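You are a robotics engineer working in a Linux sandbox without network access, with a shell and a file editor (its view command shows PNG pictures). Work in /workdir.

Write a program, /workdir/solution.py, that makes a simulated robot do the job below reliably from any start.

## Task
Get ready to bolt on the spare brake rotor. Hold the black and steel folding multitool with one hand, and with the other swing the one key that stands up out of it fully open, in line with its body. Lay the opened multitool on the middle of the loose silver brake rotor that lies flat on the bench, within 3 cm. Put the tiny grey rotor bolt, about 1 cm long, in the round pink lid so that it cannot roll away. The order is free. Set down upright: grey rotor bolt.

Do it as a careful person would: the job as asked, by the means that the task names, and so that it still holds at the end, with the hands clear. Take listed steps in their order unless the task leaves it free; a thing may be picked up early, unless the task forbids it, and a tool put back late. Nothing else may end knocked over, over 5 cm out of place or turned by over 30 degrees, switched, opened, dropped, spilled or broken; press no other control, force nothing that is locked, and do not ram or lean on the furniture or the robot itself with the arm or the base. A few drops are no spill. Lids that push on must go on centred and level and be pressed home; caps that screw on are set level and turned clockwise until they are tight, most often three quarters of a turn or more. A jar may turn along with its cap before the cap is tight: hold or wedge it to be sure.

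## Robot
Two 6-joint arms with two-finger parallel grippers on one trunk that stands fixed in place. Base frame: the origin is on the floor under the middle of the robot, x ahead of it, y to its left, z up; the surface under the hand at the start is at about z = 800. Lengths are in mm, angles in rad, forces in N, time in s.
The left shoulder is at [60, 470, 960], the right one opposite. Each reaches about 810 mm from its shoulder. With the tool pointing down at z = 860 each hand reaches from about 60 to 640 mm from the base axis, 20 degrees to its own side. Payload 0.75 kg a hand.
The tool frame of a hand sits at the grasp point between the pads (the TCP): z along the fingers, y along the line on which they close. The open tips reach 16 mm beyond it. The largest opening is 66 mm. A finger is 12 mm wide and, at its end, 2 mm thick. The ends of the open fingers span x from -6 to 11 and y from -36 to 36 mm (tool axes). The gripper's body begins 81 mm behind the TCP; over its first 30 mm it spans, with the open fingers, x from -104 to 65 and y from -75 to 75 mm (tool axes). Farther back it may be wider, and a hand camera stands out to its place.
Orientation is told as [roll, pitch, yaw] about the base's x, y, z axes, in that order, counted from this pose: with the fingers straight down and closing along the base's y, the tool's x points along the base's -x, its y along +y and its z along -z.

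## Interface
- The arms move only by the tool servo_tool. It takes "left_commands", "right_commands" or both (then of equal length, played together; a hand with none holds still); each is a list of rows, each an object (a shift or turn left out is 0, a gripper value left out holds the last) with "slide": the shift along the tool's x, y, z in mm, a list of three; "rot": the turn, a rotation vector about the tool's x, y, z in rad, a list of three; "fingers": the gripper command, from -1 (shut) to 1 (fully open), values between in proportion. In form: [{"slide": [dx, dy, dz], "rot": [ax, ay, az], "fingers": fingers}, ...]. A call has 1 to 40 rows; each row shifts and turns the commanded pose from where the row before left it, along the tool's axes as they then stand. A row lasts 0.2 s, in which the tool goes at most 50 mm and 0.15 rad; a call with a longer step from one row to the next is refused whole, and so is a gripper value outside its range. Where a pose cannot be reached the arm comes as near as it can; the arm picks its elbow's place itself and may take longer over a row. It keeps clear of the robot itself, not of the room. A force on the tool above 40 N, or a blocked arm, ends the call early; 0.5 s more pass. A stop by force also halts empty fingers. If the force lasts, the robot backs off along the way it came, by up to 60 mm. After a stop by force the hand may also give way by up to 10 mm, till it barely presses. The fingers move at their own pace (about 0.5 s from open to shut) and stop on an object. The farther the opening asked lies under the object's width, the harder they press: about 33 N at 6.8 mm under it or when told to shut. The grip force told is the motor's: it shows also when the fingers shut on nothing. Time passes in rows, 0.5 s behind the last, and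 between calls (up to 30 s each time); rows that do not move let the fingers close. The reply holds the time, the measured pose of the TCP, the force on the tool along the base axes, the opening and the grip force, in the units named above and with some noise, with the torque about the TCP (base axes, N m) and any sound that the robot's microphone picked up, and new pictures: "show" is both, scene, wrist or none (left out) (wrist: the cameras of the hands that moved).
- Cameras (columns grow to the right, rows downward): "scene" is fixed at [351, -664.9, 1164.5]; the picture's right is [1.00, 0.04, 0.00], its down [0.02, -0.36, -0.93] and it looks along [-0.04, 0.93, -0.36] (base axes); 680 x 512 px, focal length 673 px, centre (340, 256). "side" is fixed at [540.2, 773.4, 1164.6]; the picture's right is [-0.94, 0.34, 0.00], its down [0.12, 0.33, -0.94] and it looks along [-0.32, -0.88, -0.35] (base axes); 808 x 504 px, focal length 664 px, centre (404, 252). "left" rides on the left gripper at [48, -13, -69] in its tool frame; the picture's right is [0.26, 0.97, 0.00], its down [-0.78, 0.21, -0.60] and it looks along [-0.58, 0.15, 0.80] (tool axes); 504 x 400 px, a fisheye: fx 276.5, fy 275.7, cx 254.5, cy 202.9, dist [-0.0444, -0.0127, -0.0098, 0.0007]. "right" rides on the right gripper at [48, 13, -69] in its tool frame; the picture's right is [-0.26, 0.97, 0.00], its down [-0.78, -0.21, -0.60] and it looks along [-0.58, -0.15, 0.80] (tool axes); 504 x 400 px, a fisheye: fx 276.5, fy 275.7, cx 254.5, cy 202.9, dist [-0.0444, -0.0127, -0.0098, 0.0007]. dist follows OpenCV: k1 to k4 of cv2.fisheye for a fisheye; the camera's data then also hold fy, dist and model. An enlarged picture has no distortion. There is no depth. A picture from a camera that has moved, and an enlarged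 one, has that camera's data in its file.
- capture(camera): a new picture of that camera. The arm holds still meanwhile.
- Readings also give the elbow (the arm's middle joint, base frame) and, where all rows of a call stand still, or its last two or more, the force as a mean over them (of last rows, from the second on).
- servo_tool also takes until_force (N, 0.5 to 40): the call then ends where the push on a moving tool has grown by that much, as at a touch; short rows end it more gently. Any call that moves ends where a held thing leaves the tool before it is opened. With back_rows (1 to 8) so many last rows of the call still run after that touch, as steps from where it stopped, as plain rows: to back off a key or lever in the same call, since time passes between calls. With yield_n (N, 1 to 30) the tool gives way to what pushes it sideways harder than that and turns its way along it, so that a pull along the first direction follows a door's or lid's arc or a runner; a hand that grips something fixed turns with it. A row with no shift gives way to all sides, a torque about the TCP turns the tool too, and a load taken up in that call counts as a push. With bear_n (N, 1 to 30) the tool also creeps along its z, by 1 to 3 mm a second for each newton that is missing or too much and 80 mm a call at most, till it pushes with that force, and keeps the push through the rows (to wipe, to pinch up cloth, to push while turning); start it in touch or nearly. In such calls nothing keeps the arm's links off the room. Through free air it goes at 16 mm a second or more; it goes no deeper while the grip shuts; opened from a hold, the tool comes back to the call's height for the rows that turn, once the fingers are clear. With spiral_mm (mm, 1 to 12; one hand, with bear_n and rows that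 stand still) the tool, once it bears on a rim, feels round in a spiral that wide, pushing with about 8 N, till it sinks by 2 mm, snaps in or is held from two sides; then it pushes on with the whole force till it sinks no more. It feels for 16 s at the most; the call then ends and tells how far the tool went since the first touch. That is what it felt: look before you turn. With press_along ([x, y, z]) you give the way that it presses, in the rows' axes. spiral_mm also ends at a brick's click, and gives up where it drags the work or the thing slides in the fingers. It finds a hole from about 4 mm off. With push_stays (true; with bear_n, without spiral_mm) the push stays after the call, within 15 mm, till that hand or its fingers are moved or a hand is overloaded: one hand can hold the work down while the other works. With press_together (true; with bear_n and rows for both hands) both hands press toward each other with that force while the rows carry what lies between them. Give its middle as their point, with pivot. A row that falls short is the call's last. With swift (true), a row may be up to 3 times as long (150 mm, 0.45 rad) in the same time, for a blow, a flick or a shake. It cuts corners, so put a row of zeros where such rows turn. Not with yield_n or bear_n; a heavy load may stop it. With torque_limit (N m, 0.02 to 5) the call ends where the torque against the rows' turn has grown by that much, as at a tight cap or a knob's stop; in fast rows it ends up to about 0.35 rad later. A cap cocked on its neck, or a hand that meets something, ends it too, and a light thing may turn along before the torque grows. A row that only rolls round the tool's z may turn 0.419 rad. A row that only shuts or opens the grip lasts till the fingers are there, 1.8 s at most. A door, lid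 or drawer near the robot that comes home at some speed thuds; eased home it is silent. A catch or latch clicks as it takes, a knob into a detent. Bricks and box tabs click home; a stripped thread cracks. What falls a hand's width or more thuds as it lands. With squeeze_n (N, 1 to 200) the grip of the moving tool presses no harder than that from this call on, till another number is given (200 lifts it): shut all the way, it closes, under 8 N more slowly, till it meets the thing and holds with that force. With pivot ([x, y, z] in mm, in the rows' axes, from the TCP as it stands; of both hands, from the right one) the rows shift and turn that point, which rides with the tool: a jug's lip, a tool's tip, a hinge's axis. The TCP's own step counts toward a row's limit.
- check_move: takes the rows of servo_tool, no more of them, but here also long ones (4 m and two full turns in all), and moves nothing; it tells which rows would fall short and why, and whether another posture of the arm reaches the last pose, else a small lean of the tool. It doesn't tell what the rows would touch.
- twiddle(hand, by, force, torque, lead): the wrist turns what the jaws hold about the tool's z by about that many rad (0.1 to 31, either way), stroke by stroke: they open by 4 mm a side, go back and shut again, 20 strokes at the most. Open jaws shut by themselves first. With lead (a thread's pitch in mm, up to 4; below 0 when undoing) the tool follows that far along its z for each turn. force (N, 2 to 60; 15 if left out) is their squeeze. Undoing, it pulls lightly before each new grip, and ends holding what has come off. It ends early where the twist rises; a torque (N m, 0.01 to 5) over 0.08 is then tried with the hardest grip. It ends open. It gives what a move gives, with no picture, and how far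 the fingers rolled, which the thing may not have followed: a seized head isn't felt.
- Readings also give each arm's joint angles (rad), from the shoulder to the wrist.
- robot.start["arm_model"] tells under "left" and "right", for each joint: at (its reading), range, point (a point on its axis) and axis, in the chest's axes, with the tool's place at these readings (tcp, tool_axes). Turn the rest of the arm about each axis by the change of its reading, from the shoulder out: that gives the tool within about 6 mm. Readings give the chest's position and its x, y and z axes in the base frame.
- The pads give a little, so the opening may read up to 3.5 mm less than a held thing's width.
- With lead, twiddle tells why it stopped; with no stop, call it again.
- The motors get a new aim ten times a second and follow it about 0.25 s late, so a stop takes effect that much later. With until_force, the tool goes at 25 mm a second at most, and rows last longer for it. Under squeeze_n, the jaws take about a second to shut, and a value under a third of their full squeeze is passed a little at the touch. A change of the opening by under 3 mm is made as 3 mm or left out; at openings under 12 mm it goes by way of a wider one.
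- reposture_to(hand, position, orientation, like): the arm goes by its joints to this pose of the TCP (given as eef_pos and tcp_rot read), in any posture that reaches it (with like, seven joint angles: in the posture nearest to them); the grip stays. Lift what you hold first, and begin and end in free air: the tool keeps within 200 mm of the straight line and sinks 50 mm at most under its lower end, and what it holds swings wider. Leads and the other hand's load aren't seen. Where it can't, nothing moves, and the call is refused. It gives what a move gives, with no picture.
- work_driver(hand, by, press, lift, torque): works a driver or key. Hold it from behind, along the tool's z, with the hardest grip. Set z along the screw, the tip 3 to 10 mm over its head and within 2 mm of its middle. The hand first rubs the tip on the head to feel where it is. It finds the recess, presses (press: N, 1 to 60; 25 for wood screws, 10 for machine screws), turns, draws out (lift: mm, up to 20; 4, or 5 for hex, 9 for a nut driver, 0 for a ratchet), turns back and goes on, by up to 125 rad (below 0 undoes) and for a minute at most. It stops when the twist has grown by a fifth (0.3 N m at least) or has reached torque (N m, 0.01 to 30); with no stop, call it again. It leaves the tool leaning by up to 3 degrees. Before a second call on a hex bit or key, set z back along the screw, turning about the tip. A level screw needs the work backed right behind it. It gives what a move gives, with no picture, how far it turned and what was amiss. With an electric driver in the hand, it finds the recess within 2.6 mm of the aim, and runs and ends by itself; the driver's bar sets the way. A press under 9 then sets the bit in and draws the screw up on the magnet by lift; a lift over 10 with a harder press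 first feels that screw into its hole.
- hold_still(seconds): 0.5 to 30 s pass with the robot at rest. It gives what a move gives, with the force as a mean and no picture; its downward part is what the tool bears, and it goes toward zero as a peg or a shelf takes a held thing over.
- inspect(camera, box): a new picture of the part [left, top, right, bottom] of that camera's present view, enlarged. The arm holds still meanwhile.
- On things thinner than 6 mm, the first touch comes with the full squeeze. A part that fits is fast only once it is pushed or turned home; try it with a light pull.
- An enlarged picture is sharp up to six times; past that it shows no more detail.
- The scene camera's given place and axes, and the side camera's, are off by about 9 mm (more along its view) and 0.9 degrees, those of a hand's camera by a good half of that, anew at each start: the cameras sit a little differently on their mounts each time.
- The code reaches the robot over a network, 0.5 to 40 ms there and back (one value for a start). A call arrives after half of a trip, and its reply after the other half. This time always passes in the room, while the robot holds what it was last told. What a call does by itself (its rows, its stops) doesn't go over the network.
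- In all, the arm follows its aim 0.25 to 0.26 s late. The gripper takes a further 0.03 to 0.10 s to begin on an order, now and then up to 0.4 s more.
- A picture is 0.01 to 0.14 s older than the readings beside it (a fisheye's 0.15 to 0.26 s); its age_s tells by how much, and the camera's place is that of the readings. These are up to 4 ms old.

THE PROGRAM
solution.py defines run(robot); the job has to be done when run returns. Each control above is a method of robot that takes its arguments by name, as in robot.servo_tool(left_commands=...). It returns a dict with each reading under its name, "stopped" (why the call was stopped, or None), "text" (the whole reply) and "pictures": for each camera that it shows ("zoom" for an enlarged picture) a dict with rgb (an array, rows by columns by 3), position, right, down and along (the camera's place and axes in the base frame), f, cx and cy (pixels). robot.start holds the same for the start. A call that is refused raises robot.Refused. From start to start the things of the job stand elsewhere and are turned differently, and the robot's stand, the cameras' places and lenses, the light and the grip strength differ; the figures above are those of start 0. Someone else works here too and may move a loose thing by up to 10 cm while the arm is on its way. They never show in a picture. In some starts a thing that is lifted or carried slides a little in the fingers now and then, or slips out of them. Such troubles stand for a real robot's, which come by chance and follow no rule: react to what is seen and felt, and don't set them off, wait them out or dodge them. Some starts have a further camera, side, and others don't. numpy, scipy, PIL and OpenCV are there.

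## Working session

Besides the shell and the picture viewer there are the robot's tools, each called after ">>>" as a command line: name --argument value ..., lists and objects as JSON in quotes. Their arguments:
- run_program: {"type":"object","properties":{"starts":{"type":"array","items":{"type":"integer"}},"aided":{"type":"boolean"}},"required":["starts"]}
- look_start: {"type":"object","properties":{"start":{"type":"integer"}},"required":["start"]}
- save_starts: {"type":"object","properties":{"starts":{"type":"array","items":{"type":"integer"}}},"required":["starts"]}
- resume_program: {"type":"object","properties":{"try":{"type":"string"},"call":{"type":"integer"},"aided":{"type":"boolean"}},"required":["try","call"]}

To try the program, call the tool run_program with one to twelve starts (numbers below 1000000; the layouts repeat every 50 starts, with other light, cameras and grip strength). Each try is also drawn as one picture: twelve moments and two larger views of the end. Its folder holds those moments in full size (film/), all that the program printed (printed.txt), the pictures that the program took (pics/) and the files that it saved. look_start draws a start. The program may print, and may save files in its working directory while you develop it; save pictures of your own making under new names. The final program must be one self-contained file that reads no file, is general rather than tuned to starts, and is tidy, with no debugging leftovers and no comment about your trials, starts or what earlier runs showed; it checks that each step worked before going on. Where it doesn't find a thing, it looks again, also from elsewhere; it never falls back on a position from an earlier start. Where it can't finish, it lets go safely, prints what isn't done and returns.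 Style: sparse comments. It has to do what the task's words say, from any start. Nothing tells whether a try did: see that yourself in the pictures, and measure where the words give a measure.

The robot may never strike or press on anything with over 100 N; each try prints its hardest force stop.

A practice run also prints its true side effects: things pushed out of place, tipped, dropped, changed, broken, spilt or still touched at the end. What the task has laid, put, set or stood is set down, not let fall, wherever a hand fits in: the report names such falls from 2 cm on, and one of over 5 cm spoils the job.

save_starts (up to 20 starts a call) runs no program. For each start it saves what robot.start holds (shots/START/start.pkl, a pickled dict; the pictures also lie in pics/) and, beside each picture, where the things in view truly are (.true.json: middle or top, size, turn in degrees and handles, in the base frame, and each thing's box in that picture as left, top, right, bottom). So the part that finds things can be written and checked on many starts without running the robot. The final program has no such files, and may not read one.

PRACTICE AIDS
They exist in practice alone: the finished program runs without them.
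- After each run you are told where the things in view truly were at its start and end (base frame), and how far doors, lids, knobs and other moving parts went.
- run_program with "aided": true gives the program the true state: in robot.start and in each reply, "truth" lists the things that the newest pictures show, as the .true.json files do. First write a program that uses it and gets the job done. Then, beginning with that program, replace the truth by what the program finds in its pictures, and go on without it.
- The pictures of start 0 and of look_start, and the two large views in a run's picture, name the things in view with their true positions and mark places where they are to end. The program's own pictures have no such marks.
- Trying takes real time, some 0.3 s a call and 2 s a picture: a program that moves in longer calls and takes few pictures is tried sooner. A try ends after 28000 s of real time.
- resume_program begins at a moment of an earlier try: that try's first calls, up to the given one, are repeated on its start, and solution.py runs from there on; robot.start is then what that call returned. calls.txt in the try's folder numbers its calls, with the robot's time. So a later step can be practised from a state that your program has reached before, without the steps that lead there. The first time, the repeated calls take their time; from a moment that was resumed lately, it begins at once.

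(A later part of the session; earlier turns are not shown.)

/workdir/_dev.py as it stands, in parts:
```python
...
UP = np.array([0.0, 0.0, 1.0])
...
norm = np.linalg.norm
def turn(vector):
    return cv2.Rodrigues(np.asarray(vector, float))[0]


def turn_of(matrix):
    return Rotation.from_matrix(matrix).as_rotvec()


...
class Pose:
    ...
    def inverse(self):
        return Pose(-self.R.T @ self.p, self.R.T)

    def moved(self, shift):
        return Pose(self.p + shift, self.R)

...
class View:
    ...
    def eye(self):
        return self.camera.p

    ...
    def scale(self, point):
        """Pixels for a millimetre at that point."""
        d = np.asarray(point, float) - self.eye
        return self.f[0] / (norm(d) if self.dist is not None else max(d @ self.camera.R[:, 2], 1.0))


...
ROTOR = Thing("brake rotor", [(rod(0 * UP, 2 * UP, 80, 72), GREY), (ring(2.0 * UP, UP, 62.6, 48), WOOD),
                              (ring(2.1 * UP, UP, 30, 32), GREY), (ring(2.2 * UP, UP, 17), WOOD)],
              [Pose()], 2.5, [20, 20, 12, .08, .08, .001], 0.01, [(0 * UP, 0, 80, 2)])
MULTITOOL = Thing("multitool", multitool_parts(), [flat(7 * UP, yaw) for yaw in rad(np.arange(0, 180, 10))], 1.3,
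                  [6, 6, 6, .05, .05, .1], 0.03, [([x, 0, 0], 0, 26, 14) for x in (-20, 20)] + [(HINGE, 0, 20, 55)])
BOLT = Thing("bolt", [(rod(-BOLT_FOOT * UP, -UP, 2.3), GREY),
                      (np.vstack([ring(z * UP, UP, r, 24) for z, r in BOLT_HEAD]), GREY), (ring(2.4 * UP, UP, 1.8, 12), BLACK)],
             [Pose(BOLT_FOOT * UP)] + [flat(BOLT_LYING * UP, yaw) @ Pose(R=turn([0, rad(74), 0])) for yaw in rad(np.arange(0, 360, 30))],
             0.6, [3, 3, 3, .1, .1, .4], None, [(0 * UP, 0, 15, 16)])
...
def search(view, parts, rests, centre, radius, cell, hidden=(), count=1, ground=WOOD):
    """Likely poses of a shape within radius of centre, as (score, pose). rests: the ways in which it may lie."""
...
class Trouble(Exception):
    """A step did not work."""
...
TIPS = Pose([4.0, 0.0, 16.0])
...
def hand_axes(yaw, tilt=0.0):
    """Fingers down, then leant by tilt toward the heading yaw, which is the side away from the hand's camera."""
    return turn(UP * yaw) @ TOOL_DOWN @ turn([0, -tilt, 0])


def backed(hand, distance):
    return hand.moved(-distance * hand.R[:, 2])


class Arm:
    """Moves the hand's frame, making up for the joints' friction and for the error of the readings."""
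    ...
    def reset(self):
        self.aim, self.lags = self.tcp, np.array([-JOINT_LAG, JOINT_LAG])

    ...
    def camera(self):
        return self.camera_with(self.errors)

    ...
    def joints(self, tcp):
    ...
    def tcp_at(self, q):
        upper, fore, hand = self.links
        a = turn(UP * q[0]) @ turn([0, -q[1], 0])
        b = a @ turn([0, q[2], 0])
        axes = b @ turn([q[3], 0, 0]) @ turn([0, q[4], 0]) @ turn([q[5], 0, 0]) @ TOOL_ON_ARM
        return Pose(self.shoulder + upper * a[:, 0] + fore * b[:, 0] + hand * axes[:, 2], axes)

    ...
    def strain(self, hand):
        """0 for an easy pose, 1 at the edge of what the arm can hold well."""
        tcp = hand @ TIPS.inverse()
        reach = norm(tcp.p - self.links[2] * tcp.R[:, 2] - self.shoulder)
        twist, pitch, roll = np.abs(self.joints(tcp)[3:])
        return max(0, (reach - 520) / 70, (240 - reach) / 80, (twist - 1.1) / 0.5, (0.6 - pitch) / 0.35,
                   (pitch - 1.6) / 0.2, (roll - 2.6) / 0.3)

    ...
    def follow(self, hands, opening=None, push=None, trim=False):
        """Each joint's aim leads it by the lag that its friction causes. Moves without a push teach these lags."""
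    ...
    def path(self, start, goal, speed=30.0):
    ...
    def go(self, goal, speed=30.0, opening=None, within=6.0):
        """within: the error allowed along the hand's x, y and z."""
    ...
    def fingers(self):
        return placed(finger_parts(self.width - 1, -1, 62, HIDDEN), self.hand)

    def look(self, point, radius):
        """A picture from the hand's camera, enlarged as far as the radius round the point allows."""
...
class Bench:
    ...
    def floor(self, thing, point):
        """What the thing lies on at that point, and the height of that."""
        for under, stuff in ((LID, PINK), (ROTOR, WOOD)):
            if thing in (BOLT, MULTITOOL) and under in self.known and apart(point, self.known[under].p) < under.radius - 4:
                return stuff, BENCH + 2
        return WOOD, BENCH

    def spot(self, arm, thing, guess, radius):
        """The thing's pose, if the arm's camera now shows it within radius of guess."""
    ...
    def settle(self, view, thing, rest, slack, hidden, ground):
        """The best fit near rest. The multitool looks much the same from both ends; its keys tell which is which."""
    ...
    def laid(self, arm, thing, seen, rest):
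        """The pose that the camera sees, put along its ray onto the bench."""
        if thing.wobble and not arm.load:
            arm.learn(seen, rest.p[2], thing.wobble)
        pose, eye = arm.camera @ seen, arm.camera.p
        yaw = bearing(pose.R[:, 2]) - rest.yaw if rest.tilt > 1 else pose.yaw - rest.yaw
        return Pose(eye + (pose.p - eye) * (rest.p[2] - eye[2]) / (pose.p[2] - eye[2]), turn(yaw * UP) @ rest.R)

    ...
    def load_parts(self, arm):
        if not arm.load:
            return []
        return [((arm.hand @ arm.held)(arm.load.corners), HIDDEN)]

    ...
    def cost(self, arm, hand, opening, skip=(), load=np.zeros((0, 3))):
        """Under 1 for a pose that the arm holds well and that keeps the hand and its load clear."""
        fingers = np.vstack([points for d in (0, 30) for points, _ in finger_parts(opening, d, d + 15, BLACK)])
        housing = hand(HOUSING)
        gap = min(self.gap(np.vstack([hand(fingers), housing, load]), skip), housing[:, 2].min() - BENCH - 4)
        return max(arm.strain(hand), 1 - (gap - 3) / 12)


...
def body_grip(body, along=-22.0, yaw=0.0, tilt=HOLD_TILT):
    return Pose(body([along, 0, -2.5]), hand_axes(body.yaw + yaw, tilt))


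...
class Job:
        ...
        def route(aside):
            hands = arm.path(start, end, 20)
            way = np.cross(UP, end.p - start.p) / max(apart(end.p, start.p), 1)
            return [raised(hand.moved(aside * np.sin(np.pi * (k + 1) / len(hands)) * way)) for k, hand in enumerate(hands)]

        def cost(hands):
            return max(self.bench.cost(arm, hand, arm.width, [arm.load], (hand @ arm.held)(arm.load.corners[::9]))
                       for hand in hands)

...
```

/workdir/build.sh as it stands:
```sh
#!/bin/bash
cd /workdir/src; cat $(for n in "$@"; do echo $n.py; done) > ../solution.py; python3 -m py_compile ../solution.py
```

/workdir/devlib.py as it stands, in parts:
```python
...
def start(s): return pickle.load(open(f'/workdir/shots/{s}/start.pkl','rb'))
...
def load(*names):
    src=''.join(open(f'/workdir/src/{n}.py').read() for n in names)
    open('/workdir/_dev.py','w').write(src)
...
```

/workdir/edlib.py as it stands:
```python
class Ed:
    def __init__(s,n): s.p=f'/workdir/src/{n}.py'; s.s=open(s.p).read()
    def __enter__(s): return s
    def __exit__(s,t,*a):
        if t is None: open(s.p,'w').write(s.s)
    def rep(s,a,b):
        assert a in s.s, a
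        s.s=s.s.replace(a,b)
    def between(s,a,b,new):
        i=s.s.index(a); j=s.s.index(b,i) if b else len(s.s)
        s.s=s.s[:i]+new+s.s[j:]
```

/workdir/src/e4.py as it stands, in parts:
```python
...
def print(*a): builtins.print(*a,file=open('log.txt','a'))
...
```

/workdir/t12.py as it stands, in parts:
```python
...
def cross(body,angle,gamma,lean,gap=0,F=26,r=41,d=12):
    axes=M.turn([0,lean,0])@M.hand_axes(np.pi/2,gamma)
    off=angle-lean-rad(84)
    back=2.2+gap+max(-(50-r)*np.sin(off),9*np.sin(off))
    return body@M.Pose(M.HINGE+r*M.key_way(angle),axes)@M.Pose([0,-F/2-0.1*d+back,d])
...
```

View /workdir/v/a.png

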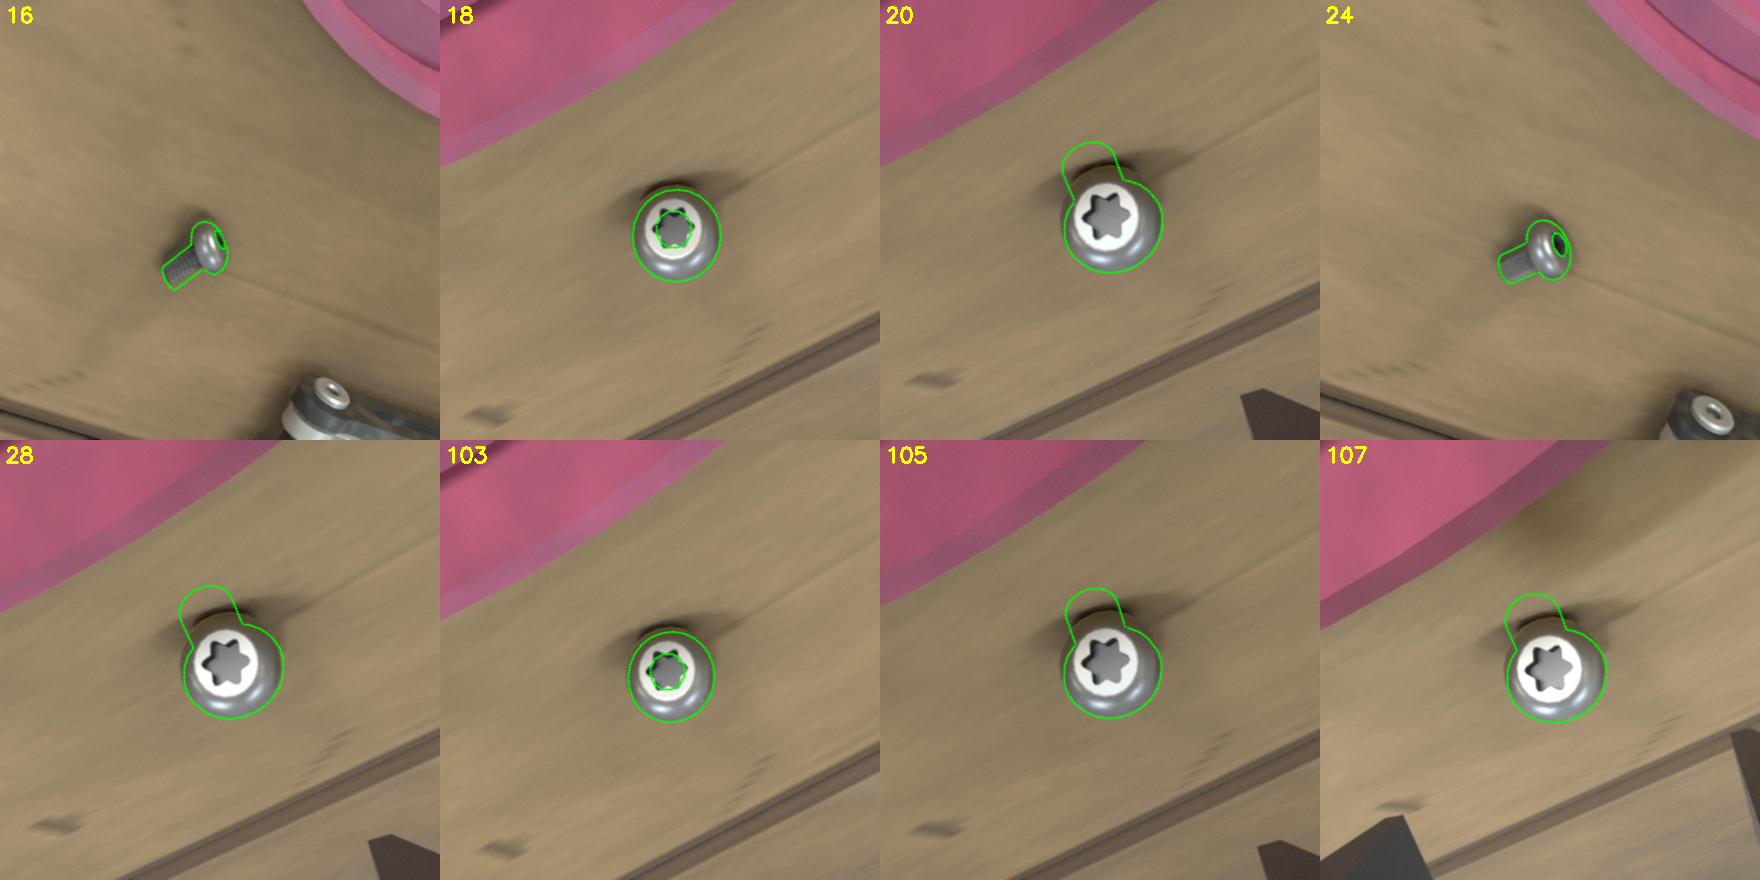

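```bash
cd /workdir && python3 - <<'E'
from edlib import Ed
with Ed('c_arm') as e:
    e.between('    def path(self','    def go(self','''    def path(self, start, goal, speed=30.0):
        """The fingers' ends go straight while the wrist's joints turn evenly, so that the wrist never locks."""
        a, b = (self.joints(hand @ TIPS.inverse()) for hand in (start, goal))
        n = int(1.4 * max(norm(goal.p - start.p) / speed, np.abs(b - a).max() / 0.14)) + 2
        hands = []
        for share in (1 - np.cos(np.pi * np.arange(1, n) / n)) / 2:
            q, point = a + share * (b - a), start.p + share * (goal.p - start.p)
            for _ in range(3):
                slopes = self.slopes(q)[:3]
                q[:3] += np.linalg.solve(slopes @ slopes.T + 900 * np.eye(3), slopes @ (point - self.tcp_at(q)(TIPS.p)))
            hands.append(Pose(point, self.tcp_at(q).R))
        return hands + [goal]

''')
    e.rep('''                raise Trouble(f"the {self.name} arm {reply['stopped']}")
''','''                raise Trouble(f"the {self.name} arm {reply['stopped']}")
            if "out of reach" in reply["text"]:
                self.reset()
                raise Trouble(f"the {self.name} arm fell short")
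''')
    e.rep('''            lead = np.clip(lead +''','''            if q[4] < min(0.15, self.q[4] - 0.02):
                raise Trouble(f"the {self.name} wrist would lock")
            lead = np.clip(lead +''')
with Ed('d_job') as e:
    e.between('    def spot(self','    def settle(','''    def spot(self, arm, thing, guess, radius, last=None):
        """The thing's pose, if the arm's camera now shows it within radius of guess. last: how it lay just before."""
        ground, height = self.floor(thing, guess)
        centre, hidden = np.append(guess[:2], height), arm.fingers() + self.load_parts(arm)
        wide = arm.look(centre, thing.radius + radius)
        cell = max(thing.cell, min(2 * thing.cell, 0.8 / wide.scale(centre)))
        lifts = [0] if thing is BOLT else [0, -4, 4] if arm.aligned else [0, -7, 7, -14, 14]
        found = [(score, rest, lift) for lift in lifts
                 for score, rest in search(wide, thing.parts, thing.rests, centre + lift * UP, radius, cell, hidden, 4, ground)]
        if last and thing is BOLT:
            same = search(wide, thing.parts, [last.moved(-centre)], centre, min(radius, 12), cell, hidden, 1, ground)
            found += [(score + 0.15, rest, 0) for score, rest in same]
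        for score, rest, lift in sorted(found, key=lambda f: -f[0])[:4]:
            if score < (0.15 if thing is ROTOR else 0.25):
                break
            view = arm.look(rest.p, thing.radius + 8) if radius > thing.radius / 2 else wide
            slack = view.scale(rest.p) * (cell + 0.05 * thing.radius + 0.5)
            pose, share = self.settle(view, thing, rest, slack, hidden, ground)
            if share > {BOLT: np.interp(score, [0.5, 0.75], [0.55, 0.25]), MULTITOOL: 0.45}.get(thing, 0.55):
                self.known[thing] = self.laid(arm, thing, view.camera.inverse() @ pose, rest.moved(-lift * UP))
                return self.known[thing]

''')
    e.rep('''        pose = self.spot(arm, thing, self.known[thing].p, radius)
        if not pose:''','''        pose = self.spot(arm, thing, self.known[thing].p, radius, self.known[thing])
        if not pose:''')
    e.rep('''        arm.load, arm.held = thing, Pose(held.p * [1, 0, 1], held.R)
''','''        if thing is MULTITOOL:  # its flat sides turn to the pads
            held = Pose(R=turn(np.cross(held.R[:, 1], [0, np.sign(held.R[1, 1]), 0]))) @ held
        arm.load, arm.held = thing, Pose(held.p * [1, 0, 1], held.R)
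''')
    e.rep('''            hands = arm.path(start, end, 20)
            way =''','''            way =''')
    e.rep('''        arm.follow(min((route(''','''        hands = arm.path(start, end, 20)
        arm.follow(min((route(''')
    e.rep('''        def cost(hands):
            return max(self.bench.cost(arm, hand, arm.width, [arm.load], (hand @ arm.held)(arm.load.corners[::9]))
                       for hand in hands)''','''        def cost(poses):
            return max(self.bench.cost(arm, hand, arm.width, [arm.load], (hand @ arm.held)(arm.load.corners[::9]))
                       for hand in poses)''')
    e.rep("body_grip(place, *grip), 58, [MULTITOOL])","body_grip(place, along, end, tilt), 58, [MULTITOOL])")
E
cat > t14.py <<'E'
from vlib import *
import time
s=start(1)
class R: pass
r=R(); r.start=s
for name in ('right','left'):
    a=M.Arm(r,name)
    rng=np.random.default_rng(0); P=[]
    while len(P)<300:
        h=M.Pose([rng.uniform(250,650),rng.uniform(-400,400),rng.uniform(880,1000)],M.hand_axes(rng.uniform(-np.pi,np.pi),rng.uniform(0,0.85)))
        if a.strain(h)<1: P.append(h)
    out=[]; t=time.time()
    for A,B in zip(P,P[1:]):
        hs=a.path(A,B); Q=np.array([a.joints(h@M.TIPS.inverse()) for h in hs])
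        reach=[np.linalg.norm((h@M.TIPS.inverse()).p-a.links[2]*h.R[:,2]-a.shoulder) for h in hs]
        out.append((Q[:,4].min(),np.abs(np.diff(Q,axis=0)).max(),max(reach),min(reach),min(h(M.HOUSING)[:,2].min() for h in hs)-800,max(np.degrees(np.arccos(-h.R[2,2])) for h in hs),len(hs),Q[:,1].min()))
    out=np.array(out); print(name,(time.time()-t)/299); np.set_printoptions(precision=2,suppress=True)
    print('minpitch step maxreach minreach housing tilt n lift'); print(np.percentile(out,[0,2,50,98,100],axis=0))
# short straight moves keep their orientation
e=[]
for A in P:
    B=M.backed(A,90)
    if a.strain(B)<1: e.append(max(np.degrees(np.linalg.norm(M.turn_of(h.R@A.R.T))) for h in a.path(A,B)))
print(np.percentile(e,[50,90,100]))
E
python3 t14.py
```

```text
right 0.03767480499369644
minpitch step maxreach minreach housing tilt n lift
[[  0.32   0.05 323.98 219.05  94.14   4.53   4.     0.43]
 [  0.4    0.06 366.26 251.91 104.95   9.62   6.     0.48]
 [  1.01   0.14 516.4  409.16 159.66  34.6   20.     0.85]
 [  1.58   0.15 586.51 553.41 231.34  48.18  46.     1.42]
 [  1.68   0.15 587.82 559.4  257.26  48.47  50.     1.65]]
left 0.03730424510994085
minpitch step maxreach minreach housing tilt n lift
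[[  0.27   0.04 238.84 193.26  91.6    1.69   5.     0.39]
 [  0.39   0.07 356.11 240.24 108.15   8.78   6.     0.5 ]
 [  1.03   0.14 526.88 408.57 157.79  34.55  19.     0.86]
 [  1.57   0.15 587.43 554.71 220.56  47.97  49.04   1.38]
 [  1.68   0.15 589.75 561.97 230.8   48.58  56.     1.93]]
[0.27 0.51 1.18]
```

```bash
cd /workdir && ./build.sh a_geom b_view c_arm d_job z_spy
```

```text
(no output)
```

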